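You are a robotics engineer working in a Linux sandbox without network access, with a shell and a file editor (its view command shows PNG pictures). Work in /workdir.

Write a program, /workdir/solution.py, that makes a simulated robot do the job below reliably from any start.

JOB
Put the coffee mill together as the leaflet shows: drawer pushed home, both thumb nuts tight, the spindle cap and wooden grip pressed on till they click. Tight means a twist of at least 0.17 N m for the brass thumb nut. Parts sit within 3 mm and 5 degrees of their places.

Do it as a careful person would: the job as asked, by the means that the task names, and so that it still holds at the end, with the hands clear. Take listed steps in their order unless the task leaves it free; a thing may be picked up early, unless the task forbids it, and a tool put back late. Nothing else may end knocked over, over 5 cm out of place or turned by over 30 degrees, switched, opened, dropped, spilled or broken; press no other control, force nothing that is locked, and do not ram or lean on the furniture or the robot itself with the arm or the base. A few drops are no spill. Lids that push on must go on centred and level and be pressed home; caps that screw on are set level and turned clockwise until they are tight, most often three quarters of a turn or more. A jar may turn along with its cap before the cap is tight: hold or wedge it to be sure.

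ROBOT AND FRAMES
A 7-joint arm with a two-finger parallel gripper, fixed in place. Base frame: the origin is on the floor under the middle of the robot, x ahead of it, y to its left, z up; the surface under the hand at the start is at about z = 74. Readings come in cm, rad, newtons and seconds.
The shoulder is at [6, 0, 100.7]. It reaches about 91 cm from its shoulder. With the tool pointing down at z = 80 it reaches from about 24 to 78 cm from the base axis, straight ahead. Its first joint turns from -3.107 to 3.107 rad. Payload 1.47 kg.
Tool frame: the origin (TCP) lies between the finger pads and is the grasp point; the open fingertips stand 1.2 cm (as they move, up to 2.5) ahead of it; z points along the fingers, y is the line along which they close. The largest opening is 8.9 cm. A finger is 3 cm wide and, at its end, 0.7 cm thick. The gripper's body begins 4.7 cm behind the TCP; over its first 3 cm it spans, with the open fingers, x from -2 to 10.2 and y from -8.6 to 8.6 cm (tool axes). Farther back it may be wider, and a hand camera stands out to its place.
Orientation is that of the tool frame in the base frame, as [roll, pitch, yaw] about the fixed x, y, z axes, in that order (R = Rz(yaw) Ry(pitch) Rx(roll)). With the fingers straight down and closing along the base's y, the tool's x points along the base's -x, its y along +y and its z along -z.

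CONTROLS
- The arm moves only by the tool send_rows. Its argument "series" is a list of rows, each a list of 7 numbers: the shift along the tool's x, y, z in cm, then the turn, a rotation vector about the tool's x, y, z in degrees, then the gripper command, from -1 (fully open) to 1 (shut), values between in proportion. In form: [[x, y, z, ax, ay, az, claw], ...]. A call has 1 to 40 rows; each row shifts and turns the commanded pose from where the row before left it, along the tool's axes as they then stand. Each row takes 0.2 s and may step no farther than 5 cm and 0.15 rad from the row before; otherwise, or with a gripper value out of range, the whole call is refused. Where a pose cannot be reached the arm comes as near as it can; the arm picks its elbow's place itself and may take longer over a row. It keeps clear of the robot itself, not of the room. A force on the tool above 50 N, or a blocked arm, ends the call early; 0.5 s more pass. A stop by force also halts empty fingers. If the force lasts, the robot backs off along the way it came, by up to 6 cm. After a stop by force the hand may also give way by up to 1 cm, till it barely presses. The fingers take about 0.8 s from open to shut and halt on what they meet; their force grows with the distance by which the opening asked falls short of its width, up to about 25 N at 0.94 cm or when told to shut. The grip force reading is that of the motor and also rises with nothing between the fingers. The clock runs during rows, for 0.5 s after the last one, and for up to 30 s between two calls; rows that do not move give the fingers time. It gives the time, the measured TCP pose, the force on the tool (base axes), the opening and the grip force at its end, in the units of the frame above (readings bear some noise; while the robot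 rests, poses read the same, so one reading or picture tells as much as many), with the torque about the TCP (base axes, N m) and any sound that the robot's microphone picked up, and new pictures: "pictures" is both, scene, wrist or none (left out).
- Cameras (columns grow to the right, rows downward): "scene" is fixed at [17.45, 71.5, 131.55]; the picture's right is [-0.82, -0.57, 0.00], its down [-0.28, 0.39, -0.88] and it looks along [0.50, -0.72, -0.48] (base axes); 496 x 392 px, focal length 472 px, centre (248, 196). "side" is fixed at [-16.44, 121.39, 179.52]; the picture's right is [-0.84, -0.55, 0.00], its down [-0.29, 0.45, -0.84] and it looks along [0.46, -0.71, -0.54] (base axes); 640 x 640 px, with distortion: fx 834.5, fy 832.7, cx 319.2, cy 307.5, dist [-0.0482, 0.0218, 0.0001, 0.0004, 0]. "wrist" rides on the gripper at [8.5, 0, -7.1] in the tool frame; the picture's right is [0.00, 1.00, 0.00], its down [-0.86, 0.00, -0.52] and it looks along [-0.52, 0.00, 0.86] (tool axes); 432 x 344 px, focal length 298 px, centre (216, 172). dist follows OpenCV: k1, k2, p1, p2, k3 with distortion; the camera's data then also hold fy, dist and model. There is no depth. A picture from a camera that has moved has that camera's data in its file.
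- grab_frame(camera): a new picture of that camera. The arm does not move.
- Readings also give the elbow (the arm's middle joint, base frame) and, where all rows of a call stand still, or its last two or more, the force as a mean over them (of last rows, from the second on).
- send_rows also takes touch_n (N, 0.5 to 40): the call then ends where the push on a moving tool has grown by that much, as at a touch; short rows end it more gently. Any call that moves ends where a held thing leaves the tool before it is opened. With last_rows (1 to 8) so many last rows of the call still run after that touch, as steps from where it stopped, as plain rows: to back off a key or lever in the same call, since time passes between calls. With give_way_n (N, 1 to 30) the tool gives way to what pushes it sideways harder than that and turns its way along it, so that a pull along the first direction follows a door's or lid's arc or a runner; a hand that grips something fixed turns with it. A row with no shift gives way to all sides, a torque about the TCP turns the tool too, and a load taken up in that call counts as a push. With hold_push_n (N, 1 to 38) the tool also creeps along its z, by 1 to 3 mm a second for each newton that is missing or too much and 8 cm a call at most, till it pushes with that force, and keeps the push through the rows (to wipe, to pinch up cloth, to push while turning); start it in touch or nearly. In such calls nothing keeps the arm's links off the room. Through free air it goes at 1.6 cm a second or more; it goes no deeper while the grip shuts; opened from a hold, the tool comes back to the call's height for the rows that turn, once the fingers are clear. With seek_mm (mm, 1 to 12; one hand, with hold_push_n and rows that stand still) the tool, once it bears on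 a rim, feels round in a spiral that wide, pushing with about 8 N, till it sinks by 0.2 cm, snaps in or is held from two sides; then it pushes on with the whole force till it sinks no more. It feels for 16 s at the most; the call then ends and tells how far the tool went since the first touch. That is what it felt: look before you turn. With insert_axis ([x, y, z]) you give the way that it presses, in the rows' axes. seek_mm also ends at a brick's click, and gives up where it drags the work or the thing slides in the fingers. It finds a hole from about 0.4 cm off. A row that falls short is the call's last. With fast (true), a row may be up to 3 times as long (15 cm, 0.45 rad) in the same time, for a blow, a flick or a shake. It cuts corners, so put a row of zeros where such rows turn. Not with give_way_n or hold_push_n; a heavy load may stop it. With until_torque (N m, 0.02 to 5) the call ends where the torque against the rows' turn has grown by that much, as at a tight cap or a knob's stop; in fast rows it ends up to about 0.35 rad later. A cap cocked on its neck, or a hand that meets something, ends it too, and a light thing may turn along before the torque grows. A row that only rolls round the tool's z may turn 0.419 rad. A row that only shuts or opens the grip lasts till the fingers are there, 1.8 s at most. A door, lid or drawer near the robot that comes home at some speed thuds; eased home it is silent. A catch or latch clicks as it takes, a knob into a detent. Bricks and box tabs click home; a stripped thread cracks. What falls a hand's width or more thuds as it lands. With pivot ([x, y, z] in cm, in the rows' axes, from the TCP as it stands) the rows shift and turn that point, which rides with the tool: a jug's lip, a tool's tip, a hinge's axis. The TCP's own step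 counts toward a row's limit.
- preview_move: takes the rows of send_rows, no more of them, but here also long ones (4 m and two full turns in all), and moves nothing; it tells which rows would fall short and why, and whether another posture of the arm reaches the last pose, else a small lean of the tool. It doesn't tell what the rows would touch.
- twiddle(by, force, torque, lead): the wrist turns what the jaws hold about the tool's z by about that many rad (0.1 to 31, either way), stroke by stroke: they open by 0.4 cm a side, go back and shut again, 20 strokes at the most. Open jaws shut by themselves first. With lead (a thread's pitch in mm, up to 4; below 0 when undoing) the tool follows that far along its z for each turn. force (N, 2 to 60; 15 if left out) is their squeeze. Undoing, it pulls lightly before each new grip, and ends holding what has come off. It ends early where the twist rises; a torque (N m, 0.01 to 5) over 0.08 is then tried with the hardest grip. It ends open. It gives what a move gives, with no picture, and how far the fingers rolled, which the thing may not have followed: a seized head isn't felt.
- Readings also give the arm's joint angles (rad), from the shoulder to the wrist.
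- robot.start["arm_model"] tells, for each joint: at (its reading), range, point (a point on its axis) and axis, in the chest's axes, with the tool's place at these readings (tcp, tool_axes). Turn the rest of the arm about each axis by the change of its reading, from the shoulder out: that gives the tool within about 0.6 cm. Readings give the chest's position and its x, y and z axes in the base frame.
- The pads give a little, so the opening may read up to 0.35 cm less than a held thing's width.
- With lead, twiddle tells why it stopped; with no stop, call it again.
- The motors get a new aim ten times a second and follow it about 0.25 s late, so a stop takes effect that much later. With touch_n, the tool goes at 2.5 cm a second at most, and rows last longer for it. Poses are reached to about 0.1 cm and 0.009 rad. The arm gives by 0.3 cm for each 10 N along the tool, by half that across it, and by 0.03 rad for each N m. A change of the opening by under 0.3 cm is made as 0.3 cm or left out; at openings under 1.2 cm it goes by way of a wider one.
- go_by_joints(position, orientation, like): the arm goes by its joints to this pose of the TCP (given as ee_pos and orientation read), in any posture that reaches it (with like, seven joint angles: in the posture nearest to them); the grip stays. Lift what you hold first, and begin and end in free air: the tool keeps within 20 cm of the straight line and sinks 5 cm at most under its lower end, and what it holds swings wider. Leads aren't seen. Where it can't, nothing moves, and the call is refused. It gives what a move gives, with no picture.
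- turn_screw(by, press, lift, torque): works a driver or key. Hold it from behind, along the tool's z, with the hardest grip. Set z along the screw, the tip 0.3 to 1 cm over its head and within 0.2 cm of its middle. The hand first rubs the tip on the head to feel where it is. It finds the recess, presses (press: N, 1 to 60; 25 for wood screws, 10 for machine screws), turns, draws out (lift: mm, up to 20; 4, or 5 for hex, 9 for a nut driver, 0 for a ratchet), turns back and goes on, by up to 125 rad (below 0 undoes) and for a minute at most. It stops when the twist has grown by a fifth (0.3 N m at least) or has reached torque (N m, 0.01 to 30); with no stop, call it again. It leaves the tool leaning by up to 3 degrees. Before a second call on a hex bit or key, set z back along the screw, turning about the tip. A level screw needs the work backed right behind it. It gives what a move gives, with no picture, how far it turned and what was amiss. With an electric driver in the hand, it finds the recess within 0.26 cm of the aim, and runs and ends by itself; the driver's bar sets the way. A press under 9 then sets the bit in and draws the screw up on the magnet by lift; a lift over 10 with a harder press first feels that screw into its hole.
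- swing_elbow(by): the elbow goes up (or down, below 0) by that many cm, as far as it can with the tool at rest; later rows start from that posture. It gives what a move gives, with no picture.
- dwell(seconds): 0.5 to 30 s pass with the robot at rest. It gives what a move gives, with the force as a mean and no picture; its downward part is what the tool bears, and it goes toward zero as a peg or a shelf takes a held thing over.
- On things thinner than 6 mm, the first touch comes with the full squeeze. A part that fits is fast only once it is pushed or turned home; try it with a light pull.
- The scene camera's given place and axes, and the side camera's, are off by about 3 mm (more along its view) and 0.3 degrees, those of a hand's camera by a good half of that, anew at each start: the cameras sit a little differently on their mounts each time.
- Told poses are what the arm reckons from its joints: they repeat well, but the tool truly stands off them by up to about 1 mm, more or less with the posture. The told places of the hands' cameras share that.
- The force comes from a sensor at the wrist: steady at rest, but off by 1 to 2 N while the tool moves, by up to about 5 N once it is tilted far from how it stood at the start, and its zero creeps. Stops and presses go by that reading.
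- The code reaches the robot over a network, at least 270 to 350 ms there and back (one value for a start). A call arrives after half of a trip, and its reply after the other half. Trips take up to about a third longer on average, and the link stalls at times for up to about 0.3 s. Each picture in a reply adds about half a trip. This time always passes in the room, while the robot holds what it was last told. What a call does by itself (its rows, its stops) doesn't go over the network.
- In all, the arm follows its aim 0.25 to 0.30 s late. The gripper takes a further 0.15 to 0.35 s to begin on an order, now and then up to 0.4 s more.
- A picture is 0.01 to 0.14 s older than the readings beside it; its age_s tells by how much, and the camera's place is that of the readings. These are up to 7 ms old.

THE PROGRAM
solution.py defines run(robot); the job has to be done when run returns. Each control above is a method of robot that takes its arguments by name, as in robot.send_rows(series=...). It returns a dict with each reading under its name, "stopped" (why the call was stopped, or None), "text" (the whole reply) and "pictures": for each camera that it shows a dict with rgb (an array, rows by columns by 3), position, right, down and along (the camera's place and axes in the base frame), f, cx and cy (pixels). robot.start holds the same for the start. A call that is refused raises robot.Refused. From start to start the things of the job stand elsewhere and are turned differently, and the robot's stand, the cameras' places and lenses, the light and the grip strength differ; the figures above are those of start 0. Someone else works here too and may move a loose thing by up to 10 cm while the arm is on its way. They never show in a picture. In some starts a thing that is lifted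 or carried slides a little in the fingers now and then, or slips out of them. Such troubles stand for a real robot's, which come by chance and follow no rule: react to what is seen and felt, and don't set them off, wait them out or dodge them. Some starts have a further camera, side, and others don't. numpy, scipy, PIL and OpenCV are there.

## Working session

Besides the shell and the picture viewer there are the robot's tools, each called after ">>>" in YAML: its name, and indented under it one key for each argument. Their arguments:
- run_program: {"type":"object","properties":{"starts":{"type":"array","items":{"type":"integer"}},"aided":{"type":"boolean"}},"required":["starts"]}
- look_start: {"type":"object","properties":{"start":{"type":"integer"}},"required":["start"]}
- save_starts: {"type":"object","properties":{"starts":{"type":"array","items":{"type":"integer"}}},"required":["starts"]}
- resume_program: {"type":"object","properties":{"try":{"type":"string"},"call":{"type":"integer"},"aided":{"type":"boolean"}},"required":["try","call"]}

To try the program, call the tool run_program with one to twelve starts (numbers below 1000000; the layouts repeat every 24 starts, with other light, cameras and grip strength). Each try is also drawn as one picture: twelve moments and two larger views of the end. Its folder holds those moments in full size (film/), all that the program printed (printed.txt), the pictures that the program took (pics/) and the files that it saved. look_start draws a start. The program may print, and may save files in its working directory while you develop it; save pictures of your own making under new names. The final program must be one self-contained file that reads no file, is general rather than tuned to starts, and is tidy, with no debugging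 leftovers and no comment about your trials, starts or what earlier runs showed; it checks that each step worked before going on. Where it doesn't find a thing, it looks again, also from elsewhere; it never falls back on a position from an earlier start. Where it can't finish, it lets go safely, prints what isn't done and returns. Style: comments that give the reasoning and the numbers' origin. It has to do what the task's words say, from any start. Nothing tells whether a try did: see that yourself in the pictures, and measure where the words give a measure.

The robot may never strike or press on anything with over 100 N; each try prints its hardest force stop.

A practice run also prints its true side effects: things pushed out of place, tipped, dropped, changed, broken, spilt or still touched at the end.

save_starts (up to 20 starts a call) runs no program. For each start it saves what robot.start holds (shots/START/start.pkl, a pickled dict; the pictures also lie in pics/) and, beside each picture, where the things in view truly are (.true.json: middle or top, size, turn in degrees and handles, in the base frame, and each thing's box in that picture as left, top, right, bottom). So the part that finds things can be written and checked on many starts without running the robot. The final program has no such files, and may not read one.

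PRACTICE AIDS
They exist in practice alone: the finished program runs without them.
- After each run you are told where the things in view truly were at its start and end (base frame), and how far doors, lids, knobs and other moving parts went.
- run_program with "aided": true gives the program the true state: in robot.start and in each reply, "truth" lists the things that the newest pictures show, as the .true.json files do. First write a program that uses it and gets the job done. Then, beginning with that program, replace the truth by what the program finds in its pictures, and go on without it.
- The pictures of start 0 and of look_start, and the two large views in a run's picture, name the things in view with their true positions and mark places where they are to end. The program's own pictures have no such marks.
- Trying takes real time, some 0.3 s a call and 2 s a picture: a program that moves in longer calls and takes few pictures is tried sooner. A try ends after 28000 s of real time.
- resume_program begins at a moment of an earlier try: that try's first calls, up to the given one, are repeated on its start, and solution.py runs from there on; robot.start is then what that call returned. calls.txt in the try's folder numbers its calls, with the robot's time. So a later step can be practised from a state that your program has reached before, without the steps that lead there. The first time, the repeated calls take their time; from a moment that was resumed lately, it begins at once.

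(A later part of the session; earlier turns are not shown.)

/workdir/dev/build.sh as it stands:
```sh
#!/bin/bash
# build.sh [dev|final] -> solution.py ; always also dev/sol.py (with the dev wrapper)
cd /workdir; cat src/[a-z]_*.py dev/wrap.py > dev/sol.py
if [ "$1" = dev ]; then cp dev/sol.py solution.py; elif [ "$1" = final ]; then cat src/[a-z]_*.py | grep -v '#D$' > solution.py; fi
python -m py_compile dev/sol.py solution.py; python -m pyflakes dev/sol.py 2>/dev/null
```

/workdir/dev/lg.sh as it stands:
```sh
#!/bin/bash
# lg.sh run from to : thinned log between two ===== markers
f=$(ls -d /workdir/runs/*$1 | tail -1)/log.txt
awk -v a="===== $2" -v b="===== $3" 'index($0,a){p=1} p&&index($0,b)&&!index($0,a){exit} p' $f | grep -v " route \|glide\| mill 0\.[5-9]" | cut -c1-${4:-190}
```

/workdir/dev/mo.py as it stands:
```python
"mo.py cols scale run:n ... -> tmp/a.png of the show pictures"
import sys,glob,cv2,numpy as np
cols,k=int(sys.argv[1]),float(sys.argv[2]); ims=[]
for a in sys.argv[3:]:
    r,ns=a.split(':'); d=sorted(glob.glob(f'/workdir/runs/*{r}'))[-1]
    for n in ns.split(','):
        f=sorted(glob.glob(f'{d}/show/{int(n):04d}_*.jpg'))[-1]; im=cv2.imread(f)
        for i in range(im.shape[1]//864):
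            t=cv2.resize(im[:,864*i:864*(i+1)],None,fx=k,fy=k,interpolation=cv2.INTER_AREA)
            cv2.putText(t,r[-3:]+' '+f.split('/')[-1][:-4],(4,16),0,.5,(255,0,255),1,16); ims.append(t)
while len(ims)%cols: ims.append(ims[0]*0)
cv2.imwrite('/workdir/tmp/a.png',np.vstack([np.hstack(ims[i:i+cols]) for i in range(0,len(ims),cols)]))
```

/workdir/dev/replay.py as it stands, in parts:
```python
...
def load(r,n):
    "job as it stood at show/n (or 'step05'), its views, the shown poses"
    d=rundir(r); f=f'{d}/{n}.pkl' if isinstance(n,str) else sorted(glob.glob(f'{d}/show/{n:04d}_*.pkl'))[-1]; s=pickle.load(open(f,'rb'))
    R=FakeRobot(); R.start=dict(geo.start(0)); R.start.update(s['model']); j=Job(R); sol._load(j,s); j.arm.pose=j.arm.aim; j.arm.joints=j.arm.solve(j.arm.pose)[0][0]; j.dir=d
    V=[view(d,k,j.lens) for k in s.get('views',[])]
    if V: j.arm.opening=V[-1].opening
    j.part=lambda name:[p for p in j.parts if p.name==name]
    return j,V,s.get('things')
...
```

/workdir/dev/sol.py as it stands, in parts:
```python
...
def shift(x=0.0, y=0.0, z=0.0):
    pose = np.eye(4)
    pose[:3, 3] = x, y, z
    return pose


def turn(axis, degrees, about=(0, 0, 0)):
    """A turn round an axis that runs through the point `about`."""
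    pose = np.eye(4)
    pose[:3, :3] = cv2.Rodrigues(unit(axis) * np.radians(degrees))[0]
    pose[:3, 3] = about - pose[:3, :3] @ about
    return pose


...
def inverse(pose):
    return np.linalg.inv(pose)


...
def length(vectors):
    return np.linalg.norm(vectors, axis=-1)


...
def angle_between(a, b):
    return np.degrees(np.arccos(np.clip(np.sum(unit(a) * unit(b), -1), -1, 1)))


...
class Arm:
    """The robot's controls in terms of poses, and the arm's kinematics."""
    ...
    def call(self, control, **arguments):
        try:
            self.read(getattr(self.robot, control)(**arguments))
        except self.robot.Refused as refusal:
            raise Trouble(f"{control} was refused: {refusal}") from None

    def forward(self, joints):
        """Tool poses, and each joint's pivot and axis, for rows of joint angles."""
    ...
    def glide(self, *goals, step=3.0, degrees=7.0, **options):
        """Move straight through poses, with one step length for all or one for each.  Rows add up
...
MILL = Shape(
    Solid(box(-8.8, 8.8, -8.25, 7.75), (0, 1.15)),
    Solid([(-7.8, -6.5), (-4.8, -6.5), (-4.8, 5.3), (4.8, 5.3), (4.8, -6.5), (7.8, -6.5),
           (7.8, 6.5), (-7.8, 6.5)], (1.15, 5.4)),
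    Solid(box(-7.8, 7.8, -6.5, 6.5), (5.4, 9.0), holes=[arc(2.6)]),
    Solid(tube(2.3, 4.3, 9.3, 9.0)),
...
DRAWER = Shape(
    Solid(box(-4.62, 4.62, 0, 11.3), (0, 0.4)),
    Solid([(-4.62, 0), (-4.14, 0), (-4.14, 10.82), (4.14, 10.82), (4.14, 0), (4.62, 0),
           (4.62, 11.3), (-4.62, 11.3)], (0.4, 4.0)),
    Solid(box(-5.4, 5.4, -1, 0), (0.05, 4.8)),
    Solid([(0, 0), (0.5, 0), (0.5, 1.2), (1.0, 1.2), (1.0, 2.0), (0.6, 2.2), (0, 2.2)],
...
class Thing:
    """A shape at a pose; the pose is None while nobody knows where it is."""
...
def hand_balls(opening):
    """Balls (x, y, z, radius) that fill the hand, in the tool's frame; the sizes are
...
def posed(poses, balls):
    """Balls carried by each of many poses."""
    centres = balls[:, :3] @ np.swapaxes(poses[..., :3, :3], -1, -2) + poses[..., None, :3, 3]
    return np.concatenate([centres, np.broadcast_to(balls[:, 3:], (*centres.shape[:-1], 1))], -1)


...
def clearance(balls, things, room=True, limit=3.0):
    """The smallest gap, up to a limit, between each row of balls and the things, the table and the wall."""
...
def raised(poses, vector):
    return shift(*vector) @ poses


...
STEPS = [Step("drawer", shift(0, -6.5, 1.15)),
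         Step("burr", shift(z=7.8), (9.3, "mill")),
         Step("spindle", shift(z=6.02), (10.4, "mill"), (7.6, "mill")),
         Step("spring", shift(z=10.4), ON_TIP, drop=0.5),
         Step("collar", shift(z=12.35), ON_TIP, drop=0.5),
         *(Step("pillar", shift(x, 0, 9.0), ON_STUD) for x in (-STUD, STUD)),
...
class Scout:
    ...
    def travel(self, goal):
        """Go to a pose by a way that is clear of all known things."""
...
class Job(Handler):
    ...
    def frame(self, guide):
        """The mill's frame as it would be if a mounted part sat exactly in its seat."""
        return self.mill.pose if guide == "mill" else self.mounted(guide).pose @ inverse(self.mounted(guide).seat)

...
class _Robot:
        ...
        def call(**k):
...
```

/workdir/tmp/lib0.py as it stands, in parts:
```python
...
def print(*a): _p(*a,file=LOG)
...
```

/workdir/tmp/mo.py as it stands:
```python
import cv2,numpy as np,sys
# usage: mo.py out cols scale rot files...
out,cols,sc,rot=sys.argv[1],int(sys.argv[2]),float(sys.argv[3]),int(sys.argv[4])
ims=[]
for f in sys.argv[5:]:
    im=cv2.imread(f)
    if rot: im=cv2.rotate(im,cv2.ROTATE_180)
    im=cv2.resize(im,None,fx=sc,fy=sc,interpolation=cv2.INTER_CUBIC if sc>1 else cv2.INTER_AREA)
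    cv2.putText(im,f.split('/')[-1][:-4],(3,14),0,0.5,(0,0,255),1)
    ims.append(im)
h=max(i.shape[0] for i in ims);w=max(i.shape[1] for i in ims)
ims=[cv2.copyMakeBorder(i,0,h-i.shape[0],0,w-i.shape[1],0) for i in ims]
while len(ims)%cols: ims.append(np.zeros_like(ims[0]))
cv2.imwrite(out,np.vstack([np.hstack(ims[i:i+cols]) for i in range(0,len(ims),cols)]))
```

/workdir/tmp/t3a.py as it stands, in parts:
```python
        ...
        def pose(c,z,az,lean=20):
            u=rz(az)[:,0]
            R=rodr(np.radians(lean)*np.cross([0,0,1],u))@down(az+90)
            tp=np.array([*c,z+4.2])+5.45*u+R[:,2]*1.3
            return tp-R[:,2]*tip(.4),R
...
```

```bash
cd /workdir; export OMP_NUM_THREADS=1 OPENBLAS_NUM_THREADS=1; bash dev/build.sh; cat > tmp/t1.py <<'E'
import sys; sys.path.insert(0,'/workdir/dev')
from replay import *
for r,n in (('034_start146',95),('034_start150',96),('034_start150',125),('034_start144',1295)):
    j,V,T=load(r,n)
    j.arm.pose=j.arm.aim
    print(r,'joints',j.arm.joints,'pose',j.arm.pose[:3,3], 'lean',angle_between(j.arm.pose[:3,2],-Z))
    def jump(goal,a=j.arm):
        count = int(np.abs(goal - a.joints)[:6].max() / 0.8) + 1
        for q in np.linspace(a.joints, goal, count + 1)[1:]:
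            P=a.forward(np.linspace(a.joints,q,11))[0]
            print('  jump',q,P[-1,:3,3],'lowest',P[:,2,3].min().round(1)); a.joints=q; a.pose=P[-1]
        return True
    j.arm.jump=jump
    part=j.held; step=[s for s in STEPS if s.name==part.name][0]
    if part.name=='drawer':
        j.travel(j.mill.pose @ step.seat @ shift(0, -12.1, 2.5) @ turn(X, -2, DRAWER.bounds[1]) @ inverse(j.hold))
    else:
        best=min((j.frame('crank')@step.seat@shift(z=4)@turn(Z,y)@inverse(j.hold) for y in range(0,360,10)),key=lambda t:length(t[:3,3]-[59.99,-17.45,99.07]))
        j.travel(best)
E
python tmp/t1.py
```

```text
034_start146 joints [-0.42  1.21  0.    0.65 -0.52  1.04 -1.93] pose [ 73.77 -40.03  83.58] lean 30.320257646070004
   0.0 #0 route [36.77 -9.   83.92] 3
  jump [-0.51  0.46  0.    1.43 -0.05  1.31 -0.52] [ 56.7  -29.77  96.08] lowest 83.6
  jump [-0.6  -0.29  0.    2.22  0.41  1.58  0.9 ] [ 36.77  -9.   101.92] lowest 96.1
  jump [-0.57 -0.18  0.    2.43  0.44  1.27  0.78] [36.77 -9.   90.92] lowest 90.9
  jump [-0.55 -0.03  0.    2.5   0.49  1.07  0.69] [36.77 -9.   83.92] lowest 83.9
034_start150 joints [-0.71  1.24  0.    0.77 -0.18  0.41 -2.83] pose [ 70.71 -56.25  84.2 ] lean 41.75937254109919
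   0.0 #0 route [ 37.05 -19.6   84.44] 4
  jump [-0.71  1.14  0.    0.76 -0.15  0.52 -2.86] [ 70.71 -56.25  91.2 ] lowest 84.2
  jump [-0.78  0.63  0.    1.28  0.14  1.2  -1.12] [ 53.88 -43.6   92.82] lowest 91.0
  jump [-0.86  0.12  0.    1.81  0.43  1.88  0.63] [ 37.05 -19.6  102.44] lowest 92.8
  jump [-0.84  0.23  0.    1.99  0.42  1.61  0.53] [ 37.05 -19.6   91.44] lowest 91.4
  jump [-0.83  0.34  0.    2.05  0.43  1.45  0.46] [ 37.05 -19.6   84.44] lowest 84.4
034_start150 joints [-0.71  1.22  0.    0.83 -0.21  0.37 -2.8 ] pose [ 70.36 -56.3   84.13] lean 42.539493088036124
   0.0 #0 route [ 37.13 -19.57  83.98] 4
  jump [-0.71  1.1   0.    0.83 -0.17  0.48 -2.84] [ 70.36 -56.3   91.13] lowest 84.1
  jump [-0.8   0.63  0.    1.31  0.15  1.19 -1.11] [ 52.9  -43.72  91.41] lowest 90.2
  jump [-0.88  0.16  0.    1.8   0.47  1.91  0.63] [ 37.13 -19.57 101.98] lowest 91.4
  jump [-0.86  0.34  0.    2.    0.46  1.56  0.47] [ 37.13 -19.57  86.98] lowest 87.0
  jump [-0.86  0.4   0.    2.01  0.46  1.49  0.44] [ 37.13 -19.57  83.98] lowest 84.0
034_start144 joints [-0.77  0.6   0.    2.18  0.26 -0.42 -0.07] pose [ 47.87 -46.46  80.2 ] lean 44.10829231074583
   0.0 #0 route [ 59.83 -17.49  98.97] 2
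  jump [-0.86  0.45  0.    2.13 -0.44 -0.22  0.55] [ 51.71 -45.02  87.12] lowest 80.2
  jump [-0.96  0.3   0.    2.09 -1.14 -0.03  1.18] [ 47.87 -46.46  92.2 ] lowest 87.1
  jump [-0.54  0.23  0.    2.   -0.95  0.47 -0.2 ] [ 57.45 -34.92  95.56] lowest 92.2
  jump [-0.12  0.16  0.    1.92 -0.75  0.97 -1.57] [ 59.83 -17.49  98.97] lowest 95.6
peak MB 111
```

```bash
cd /workdir; cat dev/sol.py > solution.py; cat >> solution.py <<'E'

def run(robot):
    d = pickle.load(open('/workdir/runs/034_start150/show/0096_gauge_drawer.pkl','rb')); st=dict(robot.start); 
    class R:
        start=dict(st, **d['model']); Refused=robot.Refused
        def __getattr__(s,n): return getattr(robot,n)
    a=Arm(R()); a.claw=1.0
    print('now',a.joints)
    def go(q,like=True,tag=''):
        q=np.array(q,float); pose=a.forward(q)[0][0]
        try:
            a.call("go_by_joints", position=pose[:3, 3].tolist(), orientation=Rotation.from_matrix(pose[:3, :3]).as_euler("xyz").tolist(), **(dict(like=q.tolist()) if like else {}))
            print(tag,'ok',a.joints,a.opening,a.stopped[:30]); return True
        except Trouble as t: print(tag,'refused'); return False
    A=np.array([-0.71,1.14,0,0.76,-0.15,0.52,-2.86]); B=np.array([-0.78,0.63,0,1.28,0.14,1.2,-1.12])
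    go(A,tag='A')
    if go(B,tag='B'): go(A)
    for name,q in (('half',(A+B)/2),('no7',np.r_[B[:6],A[6]]),('only7',np.r_[A[:6],B[6]]),('B7+.1',B+[0,0,0,0,0,0,.1]),('Bhigher',B+[0,-.15,0,0,0,0,0]),('3/4',(A+3*B)/4)):
        if go(q,tag=name):
            if name=='half': 
                if go(B,tag='half->B'): go(q,tag='B->half')
            go(A,tag='back')
    go(B,False,'B no like')
E
echo
```

```text
(no output)
```

>>> resume_program:
  try: "034_start150"
  call: 96
  aided: true

```text
start 150: the program ran to its end; ended at 191 s after 14 calls; force stops 0; side effects: mill drawer is still touched; picture: runs/035_start150/film.png
truly, at the start (base frame, cm): coffee mill middle [64.6, -16.3, 81.9], turned -31.0 degrees; ring burr middle [75.0, 6.5, 76.1], turned -90.0 degrees; mill spindle middle [69.5, 0.5, 81.4], turned -90.0 degrees; coil spring middle [68.3, 8.8, 75.8], turned 2.0 degrees; spring collar middle [63.0, 4.5, 75.8], turned -90.0 degrees; bean hopper middle [81.5, 19.1, 76.5], turned -85.0 degrees; brass pillar middle [66.6, 29.7, 76.3], turned 27.0 degrees; hopper lid middle [75.1, -36.2, 75.9], turned -90.0 degrees; brass pillar middle [63.0, 30.8, 76.3], turned -173.0 degrees; hopper lid middle [67.3, -36.2, 75.9], turned -90.0 degrees; iron bridge middle [51.0, 11.0, 76.0], turned -90.0 degrees; bearing bush middle [57.6, 8.0, 75.5], turned -104.0 degrees; setting wheel middle [56.5, 3.0, 75.8], turned -90.0 degrees; fibre washer middle [52.0, -34.0, 75.7], turned -90.0 degrees; crank handle middle [58.5, -36.0, 76.4], turned -90.0 degrees; mill drawer middle [68.2, -60.0, 77.0], turned 130.0 degrees
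truly, at the end (base frame, cm): coffee mill middle [55.8, -16.7, 81.9], turned -85.0 degrees; ring burr middle [75.0, 6.5, 76.1], turned -90.0 degrees; mill spindle middle [69.5, 0.5, 81.4], turned -90.0 degrees; coil spring middle [68.3, 8.8, 75.8], turned 2.0 degrees; spring collar middle [63.0, 4.5, 75.8], turned -90.0 degrees; bean hopper middle [81.5, 19.1, 76.5], turned -85.0 degrees; brass pillar middle [66.6, 29.7, 76.3], turned 27.0 degrees; hopper lid middle [75.1, -36.2, 75.9], turned -90.0 degrees; brass pillar middle [63.0, 30.8, 76.3], turned -173.0 degrees; hopper lid middle [67.3, -36.2, 75.9], turned -90.0 degrees; iron bridge middle [51.0, 11.0, 76.0], turned -90.0 degrees; bearing bush middle [57.6, 8.0, 75.5], turned -104.0 degrees; setting wheel middle [56.5, 3.0, 75.8], turned -90.0 degrees; fibre washer middle [52.0, -34.0, 75.7], turned -90.0 degrees; crank handle middle [58.5, -36.0, 76.4], turned -90.0 degrees; mill drawer middle [67.9, -60.4, 86.7], turned 130.0 degrees
now [-0.74  1.24  0.06  0.78 -0.26  0.41 -2.79]
A ok [-0.72  1.15  0.02  0.76 -0.17  0.52 -2.86] 1.01 
B refused
half ok [-0.74  0.89 -0.    1.02 -0.01  0.86 -1.99] 1.01 
half->B ok [-0.76  0.63 -0.02  1.28  0.15  1.2  -1.13] 1.01 
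B->half ok [-0.76  0.89  0.02  1.02 -0.03  0.86 -1.98] 1.01 
back ok [-0.73  1.15  0.04  0.74 -0.2   0.53 -2.84] 1.01 
no7 ok [-0.79  0.63  0.02  1.28  0.13  1.2  -2.85] 1.01 
back ok [-0.71  1.15  0.    0.75 -0.15  0.53 -2.86] 1.01 
only7 refused
B7+.1 refused
Bhigher refused
3/4 ok [-0.74  0.76 -0.02  1.15  0.08  1.03 -1.56] 1.01 
back ok [-0.73  1.14  0.04  0.75 -0.19  0.53 -2.84] 1.01 
B no like refused
```

```bash
cd /workdir; bash dev/lg.sh 034_start146 burr spindle 200; echo; bash dev/lg.sh 034_start156 burr spindle 200; grep "#17[5-9] \|#18[0-9] " runs/034_start146/log.txt | grep glide; sed -n 175,190p runs/034_start146/calls.txt
```

```text
 277.0 #155 ===== burr cpu 28
 291.6 #163 confirm burr [0.78, 0.79, 0.79] [76.94 19.27 76.07] 1
 291.6 #163       true ring burr [77.0, 19.3, 76.1] tilt 0 yaw -95.0 mine-true [-0.06 -0.03 -0.03] tilt 0.7
 291.6 #163 plan burr 9.2 (2.9, 14, 15)
 299.7 #166 take burr 0.79 0.81 True [-0. -0.  0.]
 299.7 #166       true ring burr [77.0, 19.3, 76.1] tilt 0 yaw -95.0 mine-true [-0.06 -0.04 -0.02] tilt 0.8
 308.3 #169 grip 4.16 4.2 [0.13 0.02 0.12]
 310.4 #171 gauge burr [0.76, 0.28, 0.6, 0.66, 0.63] [-0.03 -0.07  0.01] [-0.13  0.14 -0.2 ] 4.16
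 310.4 #171       true ring burr [77.0, 19.3, 79.1] tilt 0 yaw -95.0 mine-true [-0.03 -0.07 -0.05] tilt 0.8
 319.1 #176 gauge burr [0.85, 0.27, 0.72, 0.72, 0.73] [-0.    0.    0.01] [-0.    1.43  0.11] 4.16
 319.1 #176       true ring burr [55.8, -6.2, 86.8] tilt 1 yaw 118.0 mine-true [ 0.03 -0.   -0.04] tilt 1.5
 319.1 #176       true ring burr [55.8, -6.2, 86.8] tilt 1 yaw 118.0 mine-true [ 0.03 -0.   -0.04] tilt 1.5
 325.0 #178 gate 9.3 0 8.6 [ 0.4  0.1 -1. ] [-0.08  0.05]
 328.5 #180    ! send_rows stopped in row 7: the force on the tool passed its limit at 50 N (the readings are from af [] open 4.16
 330.3 #181    ! send_rows stopped in row 5: the force on the tool passed its limit at 50 N (the readings are from af [] open 4.16
 330.3 #181 stall? 8.07 7.8 [0.5 0.2 0.3]
 338.4 #184    ! send_rows stopped in row 7: the force on the tool passed its limit at 50 N (the readings are from af [] open 4.16
 338.4 #184 stall? 8.06 7.8 [ 0.5 -0.1  0.2]
 345.6 #185    ! send_rows stopped in row 30: the force on the tool passed its limit at 50 N (the readings are from a [] open 4.16
 348.6 #187    ! send_rows stopped in row 4: the force on the tool passed its limit at 50 N (the readings are from af [] open 4.16
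 350.3 #188 lowered 8.09 7.8 [ 0.1  0.3 -0.4]
 351.4 #189    ! send_rows stopped in row 1: the force on the tool passed its limit at 50 N (the readings are from af [] open 5.68
 363.5 #197 examine burr [0.8, 0.8] short 0.04 aside 0.03 askew 0.9
 363.5 #197       true ring burr [55.9, -6.0, 83.1] tilt 0 yaw 118.0 mine-true [-0.   -0.11  0.04] tilt 0.9

 414.8 #207 ===== burr cpu 51
 425.9 #213 confirm burr [0.74, 0.74, 0.75] [81.53 11.34 75.23] 1
 425.9 #213       true ring burr [81.5, 11.5, 75.3] tilt 0 yaw -7.0 mine-true [ 0.03 -0.16 -0.07] tilt 1.2
 425.9 #213 plan burr 9.2 (3.8, 16, 15)
 433.9 #216 take burr 0.74 0.74 True [ 0.01  0.02 -0.02]
 433.9 #216       true ring burr [81.5, 11.5, 75.3] tilt 0 yaw -7.0 mine-true [ 0.04 -0.14 -0.09] tilt 0.9
 441.6 #219 grip 4.16 4.2 [-0.06  0.06 -0.07]
 443.7 #221 gauge burr [0.82, 0.59, 0.6, 0.6, 0.62] [ 0.04  0.   -0.02] [ 0.6  -1.72  0.56] 4.16
 443.7 #221       true ring burr [81.6, 11.5, 78.3] tilt 0 yaw -7.0 mine-true [-0.06 -0.14 -0.14] tilt 1.0
 449.0 #224 gauge burr [0.61, 0.43, 0.45, 0.48, 0.49] [-0.   -0.    0.02] [ 0.23  0.23 -0.02] 4.16
 449.0 #224       true ring burr [55.9, -16.0, 86.9] tilt 1 yaw -33.0 mine-true [-0.09 -0.06 -0.09] tilt 0.3
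 449.0 #224       true ring burr [55.9, -16.0, 86.9] tilt 1 yaw -33.0 mine-true [-0.09 -0.06 -0.09] tilt 0.3
 455.9 #226 gate 9.3 0 8.54 [-0.3  0.4 -1.3] [ 0.02 -0.01]
 460.6 #229    ! send_rows stopped in row 3: the force on the tool passed its limit at 50 N (the readings are from af [] open 4.16
 463.0 #230    ! send_rows stopped in row 3: the force on the tool passed its limit at 50 N (the readings are from af [] open 4.16
 464.5 #231    ! send_rows stopped in row 1: the force on the tool passed its limit at 50 N (the readings are from af [] open 4.16
 464.5 #231 stall? 7.89 7.8 [-0.4 -0.1 -0.5]
 464.5 #231 lowered 7.89 7.8 [-0.4 -0.1 -0.5]
 479.1 #240 examine burr [0.74, 0.74] short 0.01 aside 0.03 askew 0.8
 479.1 #240       true ring burr [55.8, -15.9, 83.1] tilt 0 yaw -34.0 mine-true [-0.04 -0.17  0.01] tilt 0.8
 321.9 #177    glide 5 miss [0.02 0.04 0.11] [-0.12  0.24 -0.15] after jump [-0.05 -0.04 -0.09]
 325.0 #178    glide 11 miss [ 0.03  0.08 -0.  ] [-0.12  0.24 -0.15]
 326.3 #179    glide 2 miss [ 0.03  0.06 -0.03] [-0.12  0.24 -0.15]
 334.9 #182    glide 19 miss [ 0.07 -0.01 -0.02] [-0.05  0.23  0.  ]
175 319.1 s go_by_joints
176 319.5 s grab_frame
177 321.9 s send_rows
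178 325.0 s send_rows
179 326.3 s send_rows
180 328.5 s send_rows
181 330.3 s send_rows
182 334.9 s send_rows
183 336.1 s send_rows
184 338.4 s send_rows
185 345.6 s send_rows
186 347.1 s send_rows
187 348.6 s send_rows
188 350.3 s send_rows
189 351.4 s send_rows
190 352.9 s send_rows
```

```bash
cd /workdir; ls runs/034_start146; tail -5 runs/034_start146/printed.txt; grep -il "hardest" runs/034_start1*/*.txt; python dev/mo.py 2 1 034_start146:176,197 034_start156:224
```

```text
calls.txt
film
film.png
log.txt
pics
printed.txt
show
solution.py
step00.pkl
step01.pkl
step02.pkl
step03.pkl
step04.pkl
step05.pkl
step06.pkl
step07.pkl
step08.pkl
step09.pkl
step10.pkl
step11.pkl
step12.pkl
step13.pkl
step14.pkl
step15.pkl
step16.pkl
step17.pkl
views
Trying again: the cap does not go into its place
Trying again: the cap does not go into its place
Trying again: the cap does not go into its place
Trying again: the cap does not go into its place
Stopped: the cap did not get into its place.  Not done: cap, grip
```

View /workdir/tmp/a.png

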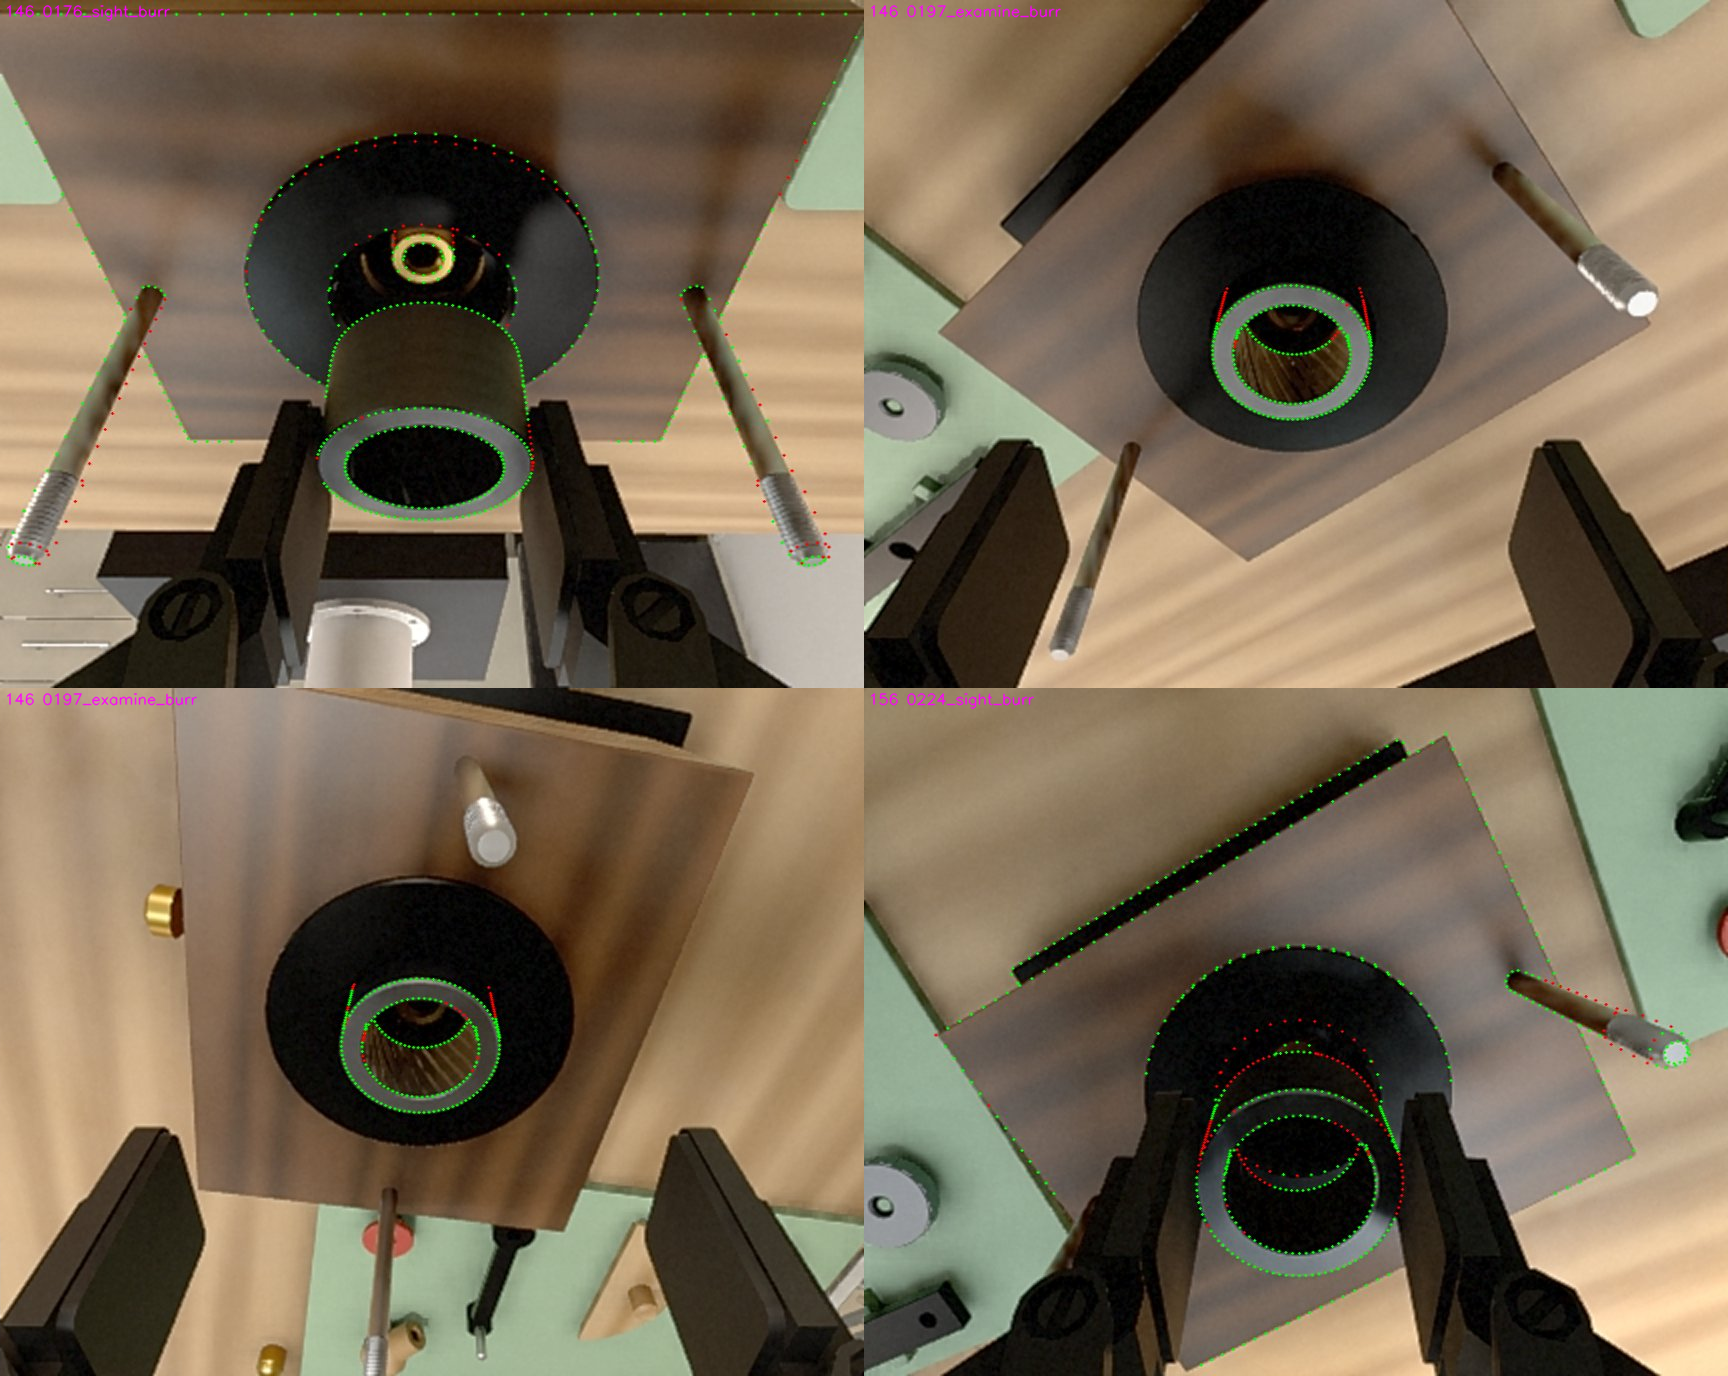

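```bash
cd /workdir; cat dev/sol.py > solution.py; cat >> solution.py <<'E'

def run(robot):
    d = pickle.load(open('/workdir/runs/034_start146/show/0176_sight_burr.pkl','rb')); st=dict(robot.start); 
    class R:
        start=dict(st, **d['model']); Refused=robot.Refused
        def __getattr__(s,n): return getattr(robot,n)
    a=Arm(R()); a.claw=1.0
    mill=Thing(MILL,d['mill']); hold=d['hold']
    def rep(tag):
        balls=posed(a.pose[None],hand_balls(a.opening))[0]
        g=clearance(balls[:,None],[mill]); k=g.argmin()
        print(tag,'foot',round((a.pose@hold)[2,3]-74,2),'gap',g[k].round(2),hand_balls(a.opening)[k],a.force,a.stopped[:200])
    rep('start')
    for i in range(9):
        a.glide(raised(a.aim,-0.08*Z),touch_n=4); rep(i)
        if a.stopped:
            print(a.text[:600]); break
    for k in ('wrist','scene'):
        cv2.imwrite(f'{k}_x.png',robot.grab_frame(camera=k)['pictures'][k]['rgb'][...,::-1])
E
echo
```

```text
(no output)
```

>>> resume_program:
  try: "034_start146"
  call: 179
  aided: true

```text
start 146: the program ran to its end; ended at 334 s after 7 calls; force stops 0; side effects: mill burr is still touched; picture: runs/036_start146/film.png
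truly, at the start (base frame, cm): coffee mill middle [70.5, -8.4, 81.9], turned -90.0 degrees; ring burr middle [77.0, 19.3, 76.1], turned -95.0 degrees; mill spindle middle [74.5, 10.5, 81.4], turned -90.0 degrees; coil spring middle [67.7, 23.1, 75.8], turned 31.0 degrees; spring collar middle [68.0, 14.5, 75.8], turned -90.0 degrees; bean hopper middle [82.0, 31.4, 76.9], turned -6.0 degrees; brass pillar middle [69.9, 41.5, 76.3], turned -94.0 degrees; hopper lid middle [80.1, -26.2, 75.9], turned -90.0 degrees; brass pillar middle [66.9, 8.9, 77.1], turned 108.0 degrees; hopper lid middle [72.3, -26.2, 75.9], turned -90.0 degrees; iron bridge middle [56.0, 21.0, 76.0], turned -90.0 degrees; bearing bush middle [59.8, 32.2, 75.5], turned 39.0 degrees; setting wheel middle [61.5, 13.0, 75.8], turned -90.0 degrees; fibre washer middle [57.0, -24.0, 75.7], turned -90.0 degrees; crank handle middle [63.5, -26.0, 76.4], turned -90.0 degrees; mill drawer middle [69.8, -43.3, 77.2], turned 98.0 degrees
truly, at the end (base frame, cm): coffee mill middle [55.7, -6.0, 81.9], turned -90.0 degrees; ring burr middle [56.0, -6.1, 83.3], turned 118.0 degrees; mill spindle middle [74.5, 10.5, 81.4], turned -90.0 degrees; coil spring middle [67.7, 23.1, 75.8], turned 31.0 degrees; spring collar middle [68.0, 14.5, 75.8], turned -90.0 degrees; bean hopper middle [82.0, 31.4, 76.9], turned -6.0 degrees; brass pillar middle [69.9, 41.5, 76.3], turned -94.0 degrees; hopper lid middle [80.1, -26.2, 75.9], turned -90.0 degrees; brass pillar middle [66.9, 8.9, 77.1], turned 108.0 degrees; hopper lid middle [72.3, -26.2, 75.9], turned -90.0 degrees; iron bridge middle [56.0, 21.0, 76.0], turned -90.0 degrees; bearing bush middle [59.8, 32.2, 75.5], turned 39.0 degrees; setting wheel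 middle [61.5, 13.0, 75.8], turned -90.0 degrees; fibre washer middle [57.0, -24.0, 75.7], turned -90.0 degrees; crank handle middle [63.5, -26.0, 76.4], turned -90.0 degrees; mill drawer middle [53.6, -6.1, 77.6], turned -90.0 degrees
start foot 8.33 gap 0.4 [1.4  2.18 2.28 0.1 ] [ 0.2  0.1 -1.1] 
0 foot 8.19 gap 0.26 [1.4  2.18 2.28 0.1 ] [ 0.   0.1 -1.3] 
1 foot 8.18 gap 0.26 [1.4  2.18 2.28 0.1 ] [ 0.   0.  -1.2] 
2 foot 8.04 gap 0.12 [1.4  2.18 2.28 0.1 ] [-0.6  0.3  1.8] 
3 foot 8.05 gap 0.12 [1.4  2.18 2.28 0.1 ] [-0.5  0.8  1.6] 
4 foot 8.09 gap 0.16 [1.4  2.18 2.28 0.1 ] [ 0.2  0.  -0.6] stopped in row 1: the force on the tool changed by as much as was asked; the commanded pose now lies on the row's line, as far along as the tool got
t: 332.8
ee_pos: [55.96, -6.12, 86.15]
orientation: [3.14, 0.288, 0.007]
contact_force: [0.2, 0.0, -0.6]
moment: [0.01, 0.01, 0.0]
opening: 4.16
gripper_force: 27.9
joint angles: [-0.084, 0.445, -0.026, 1.724, -0.024, 1.258, -0.106]
elbow: [23.31, -1.6, 124.92]
joints allow a turn about the tool's z of: [3.84, -3.142]
chest position: [-0.01, 0.0, 100.7]
chest axes: [[1.0, 0.0, 0.0], [0.0, 1.0, 0.0], [0.0, 0.0, 1.0]]
stopped in row 1: the force on the tool changed by as much as was asked; the commanded pose now lies on the row's line, as far along as the tool got
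```

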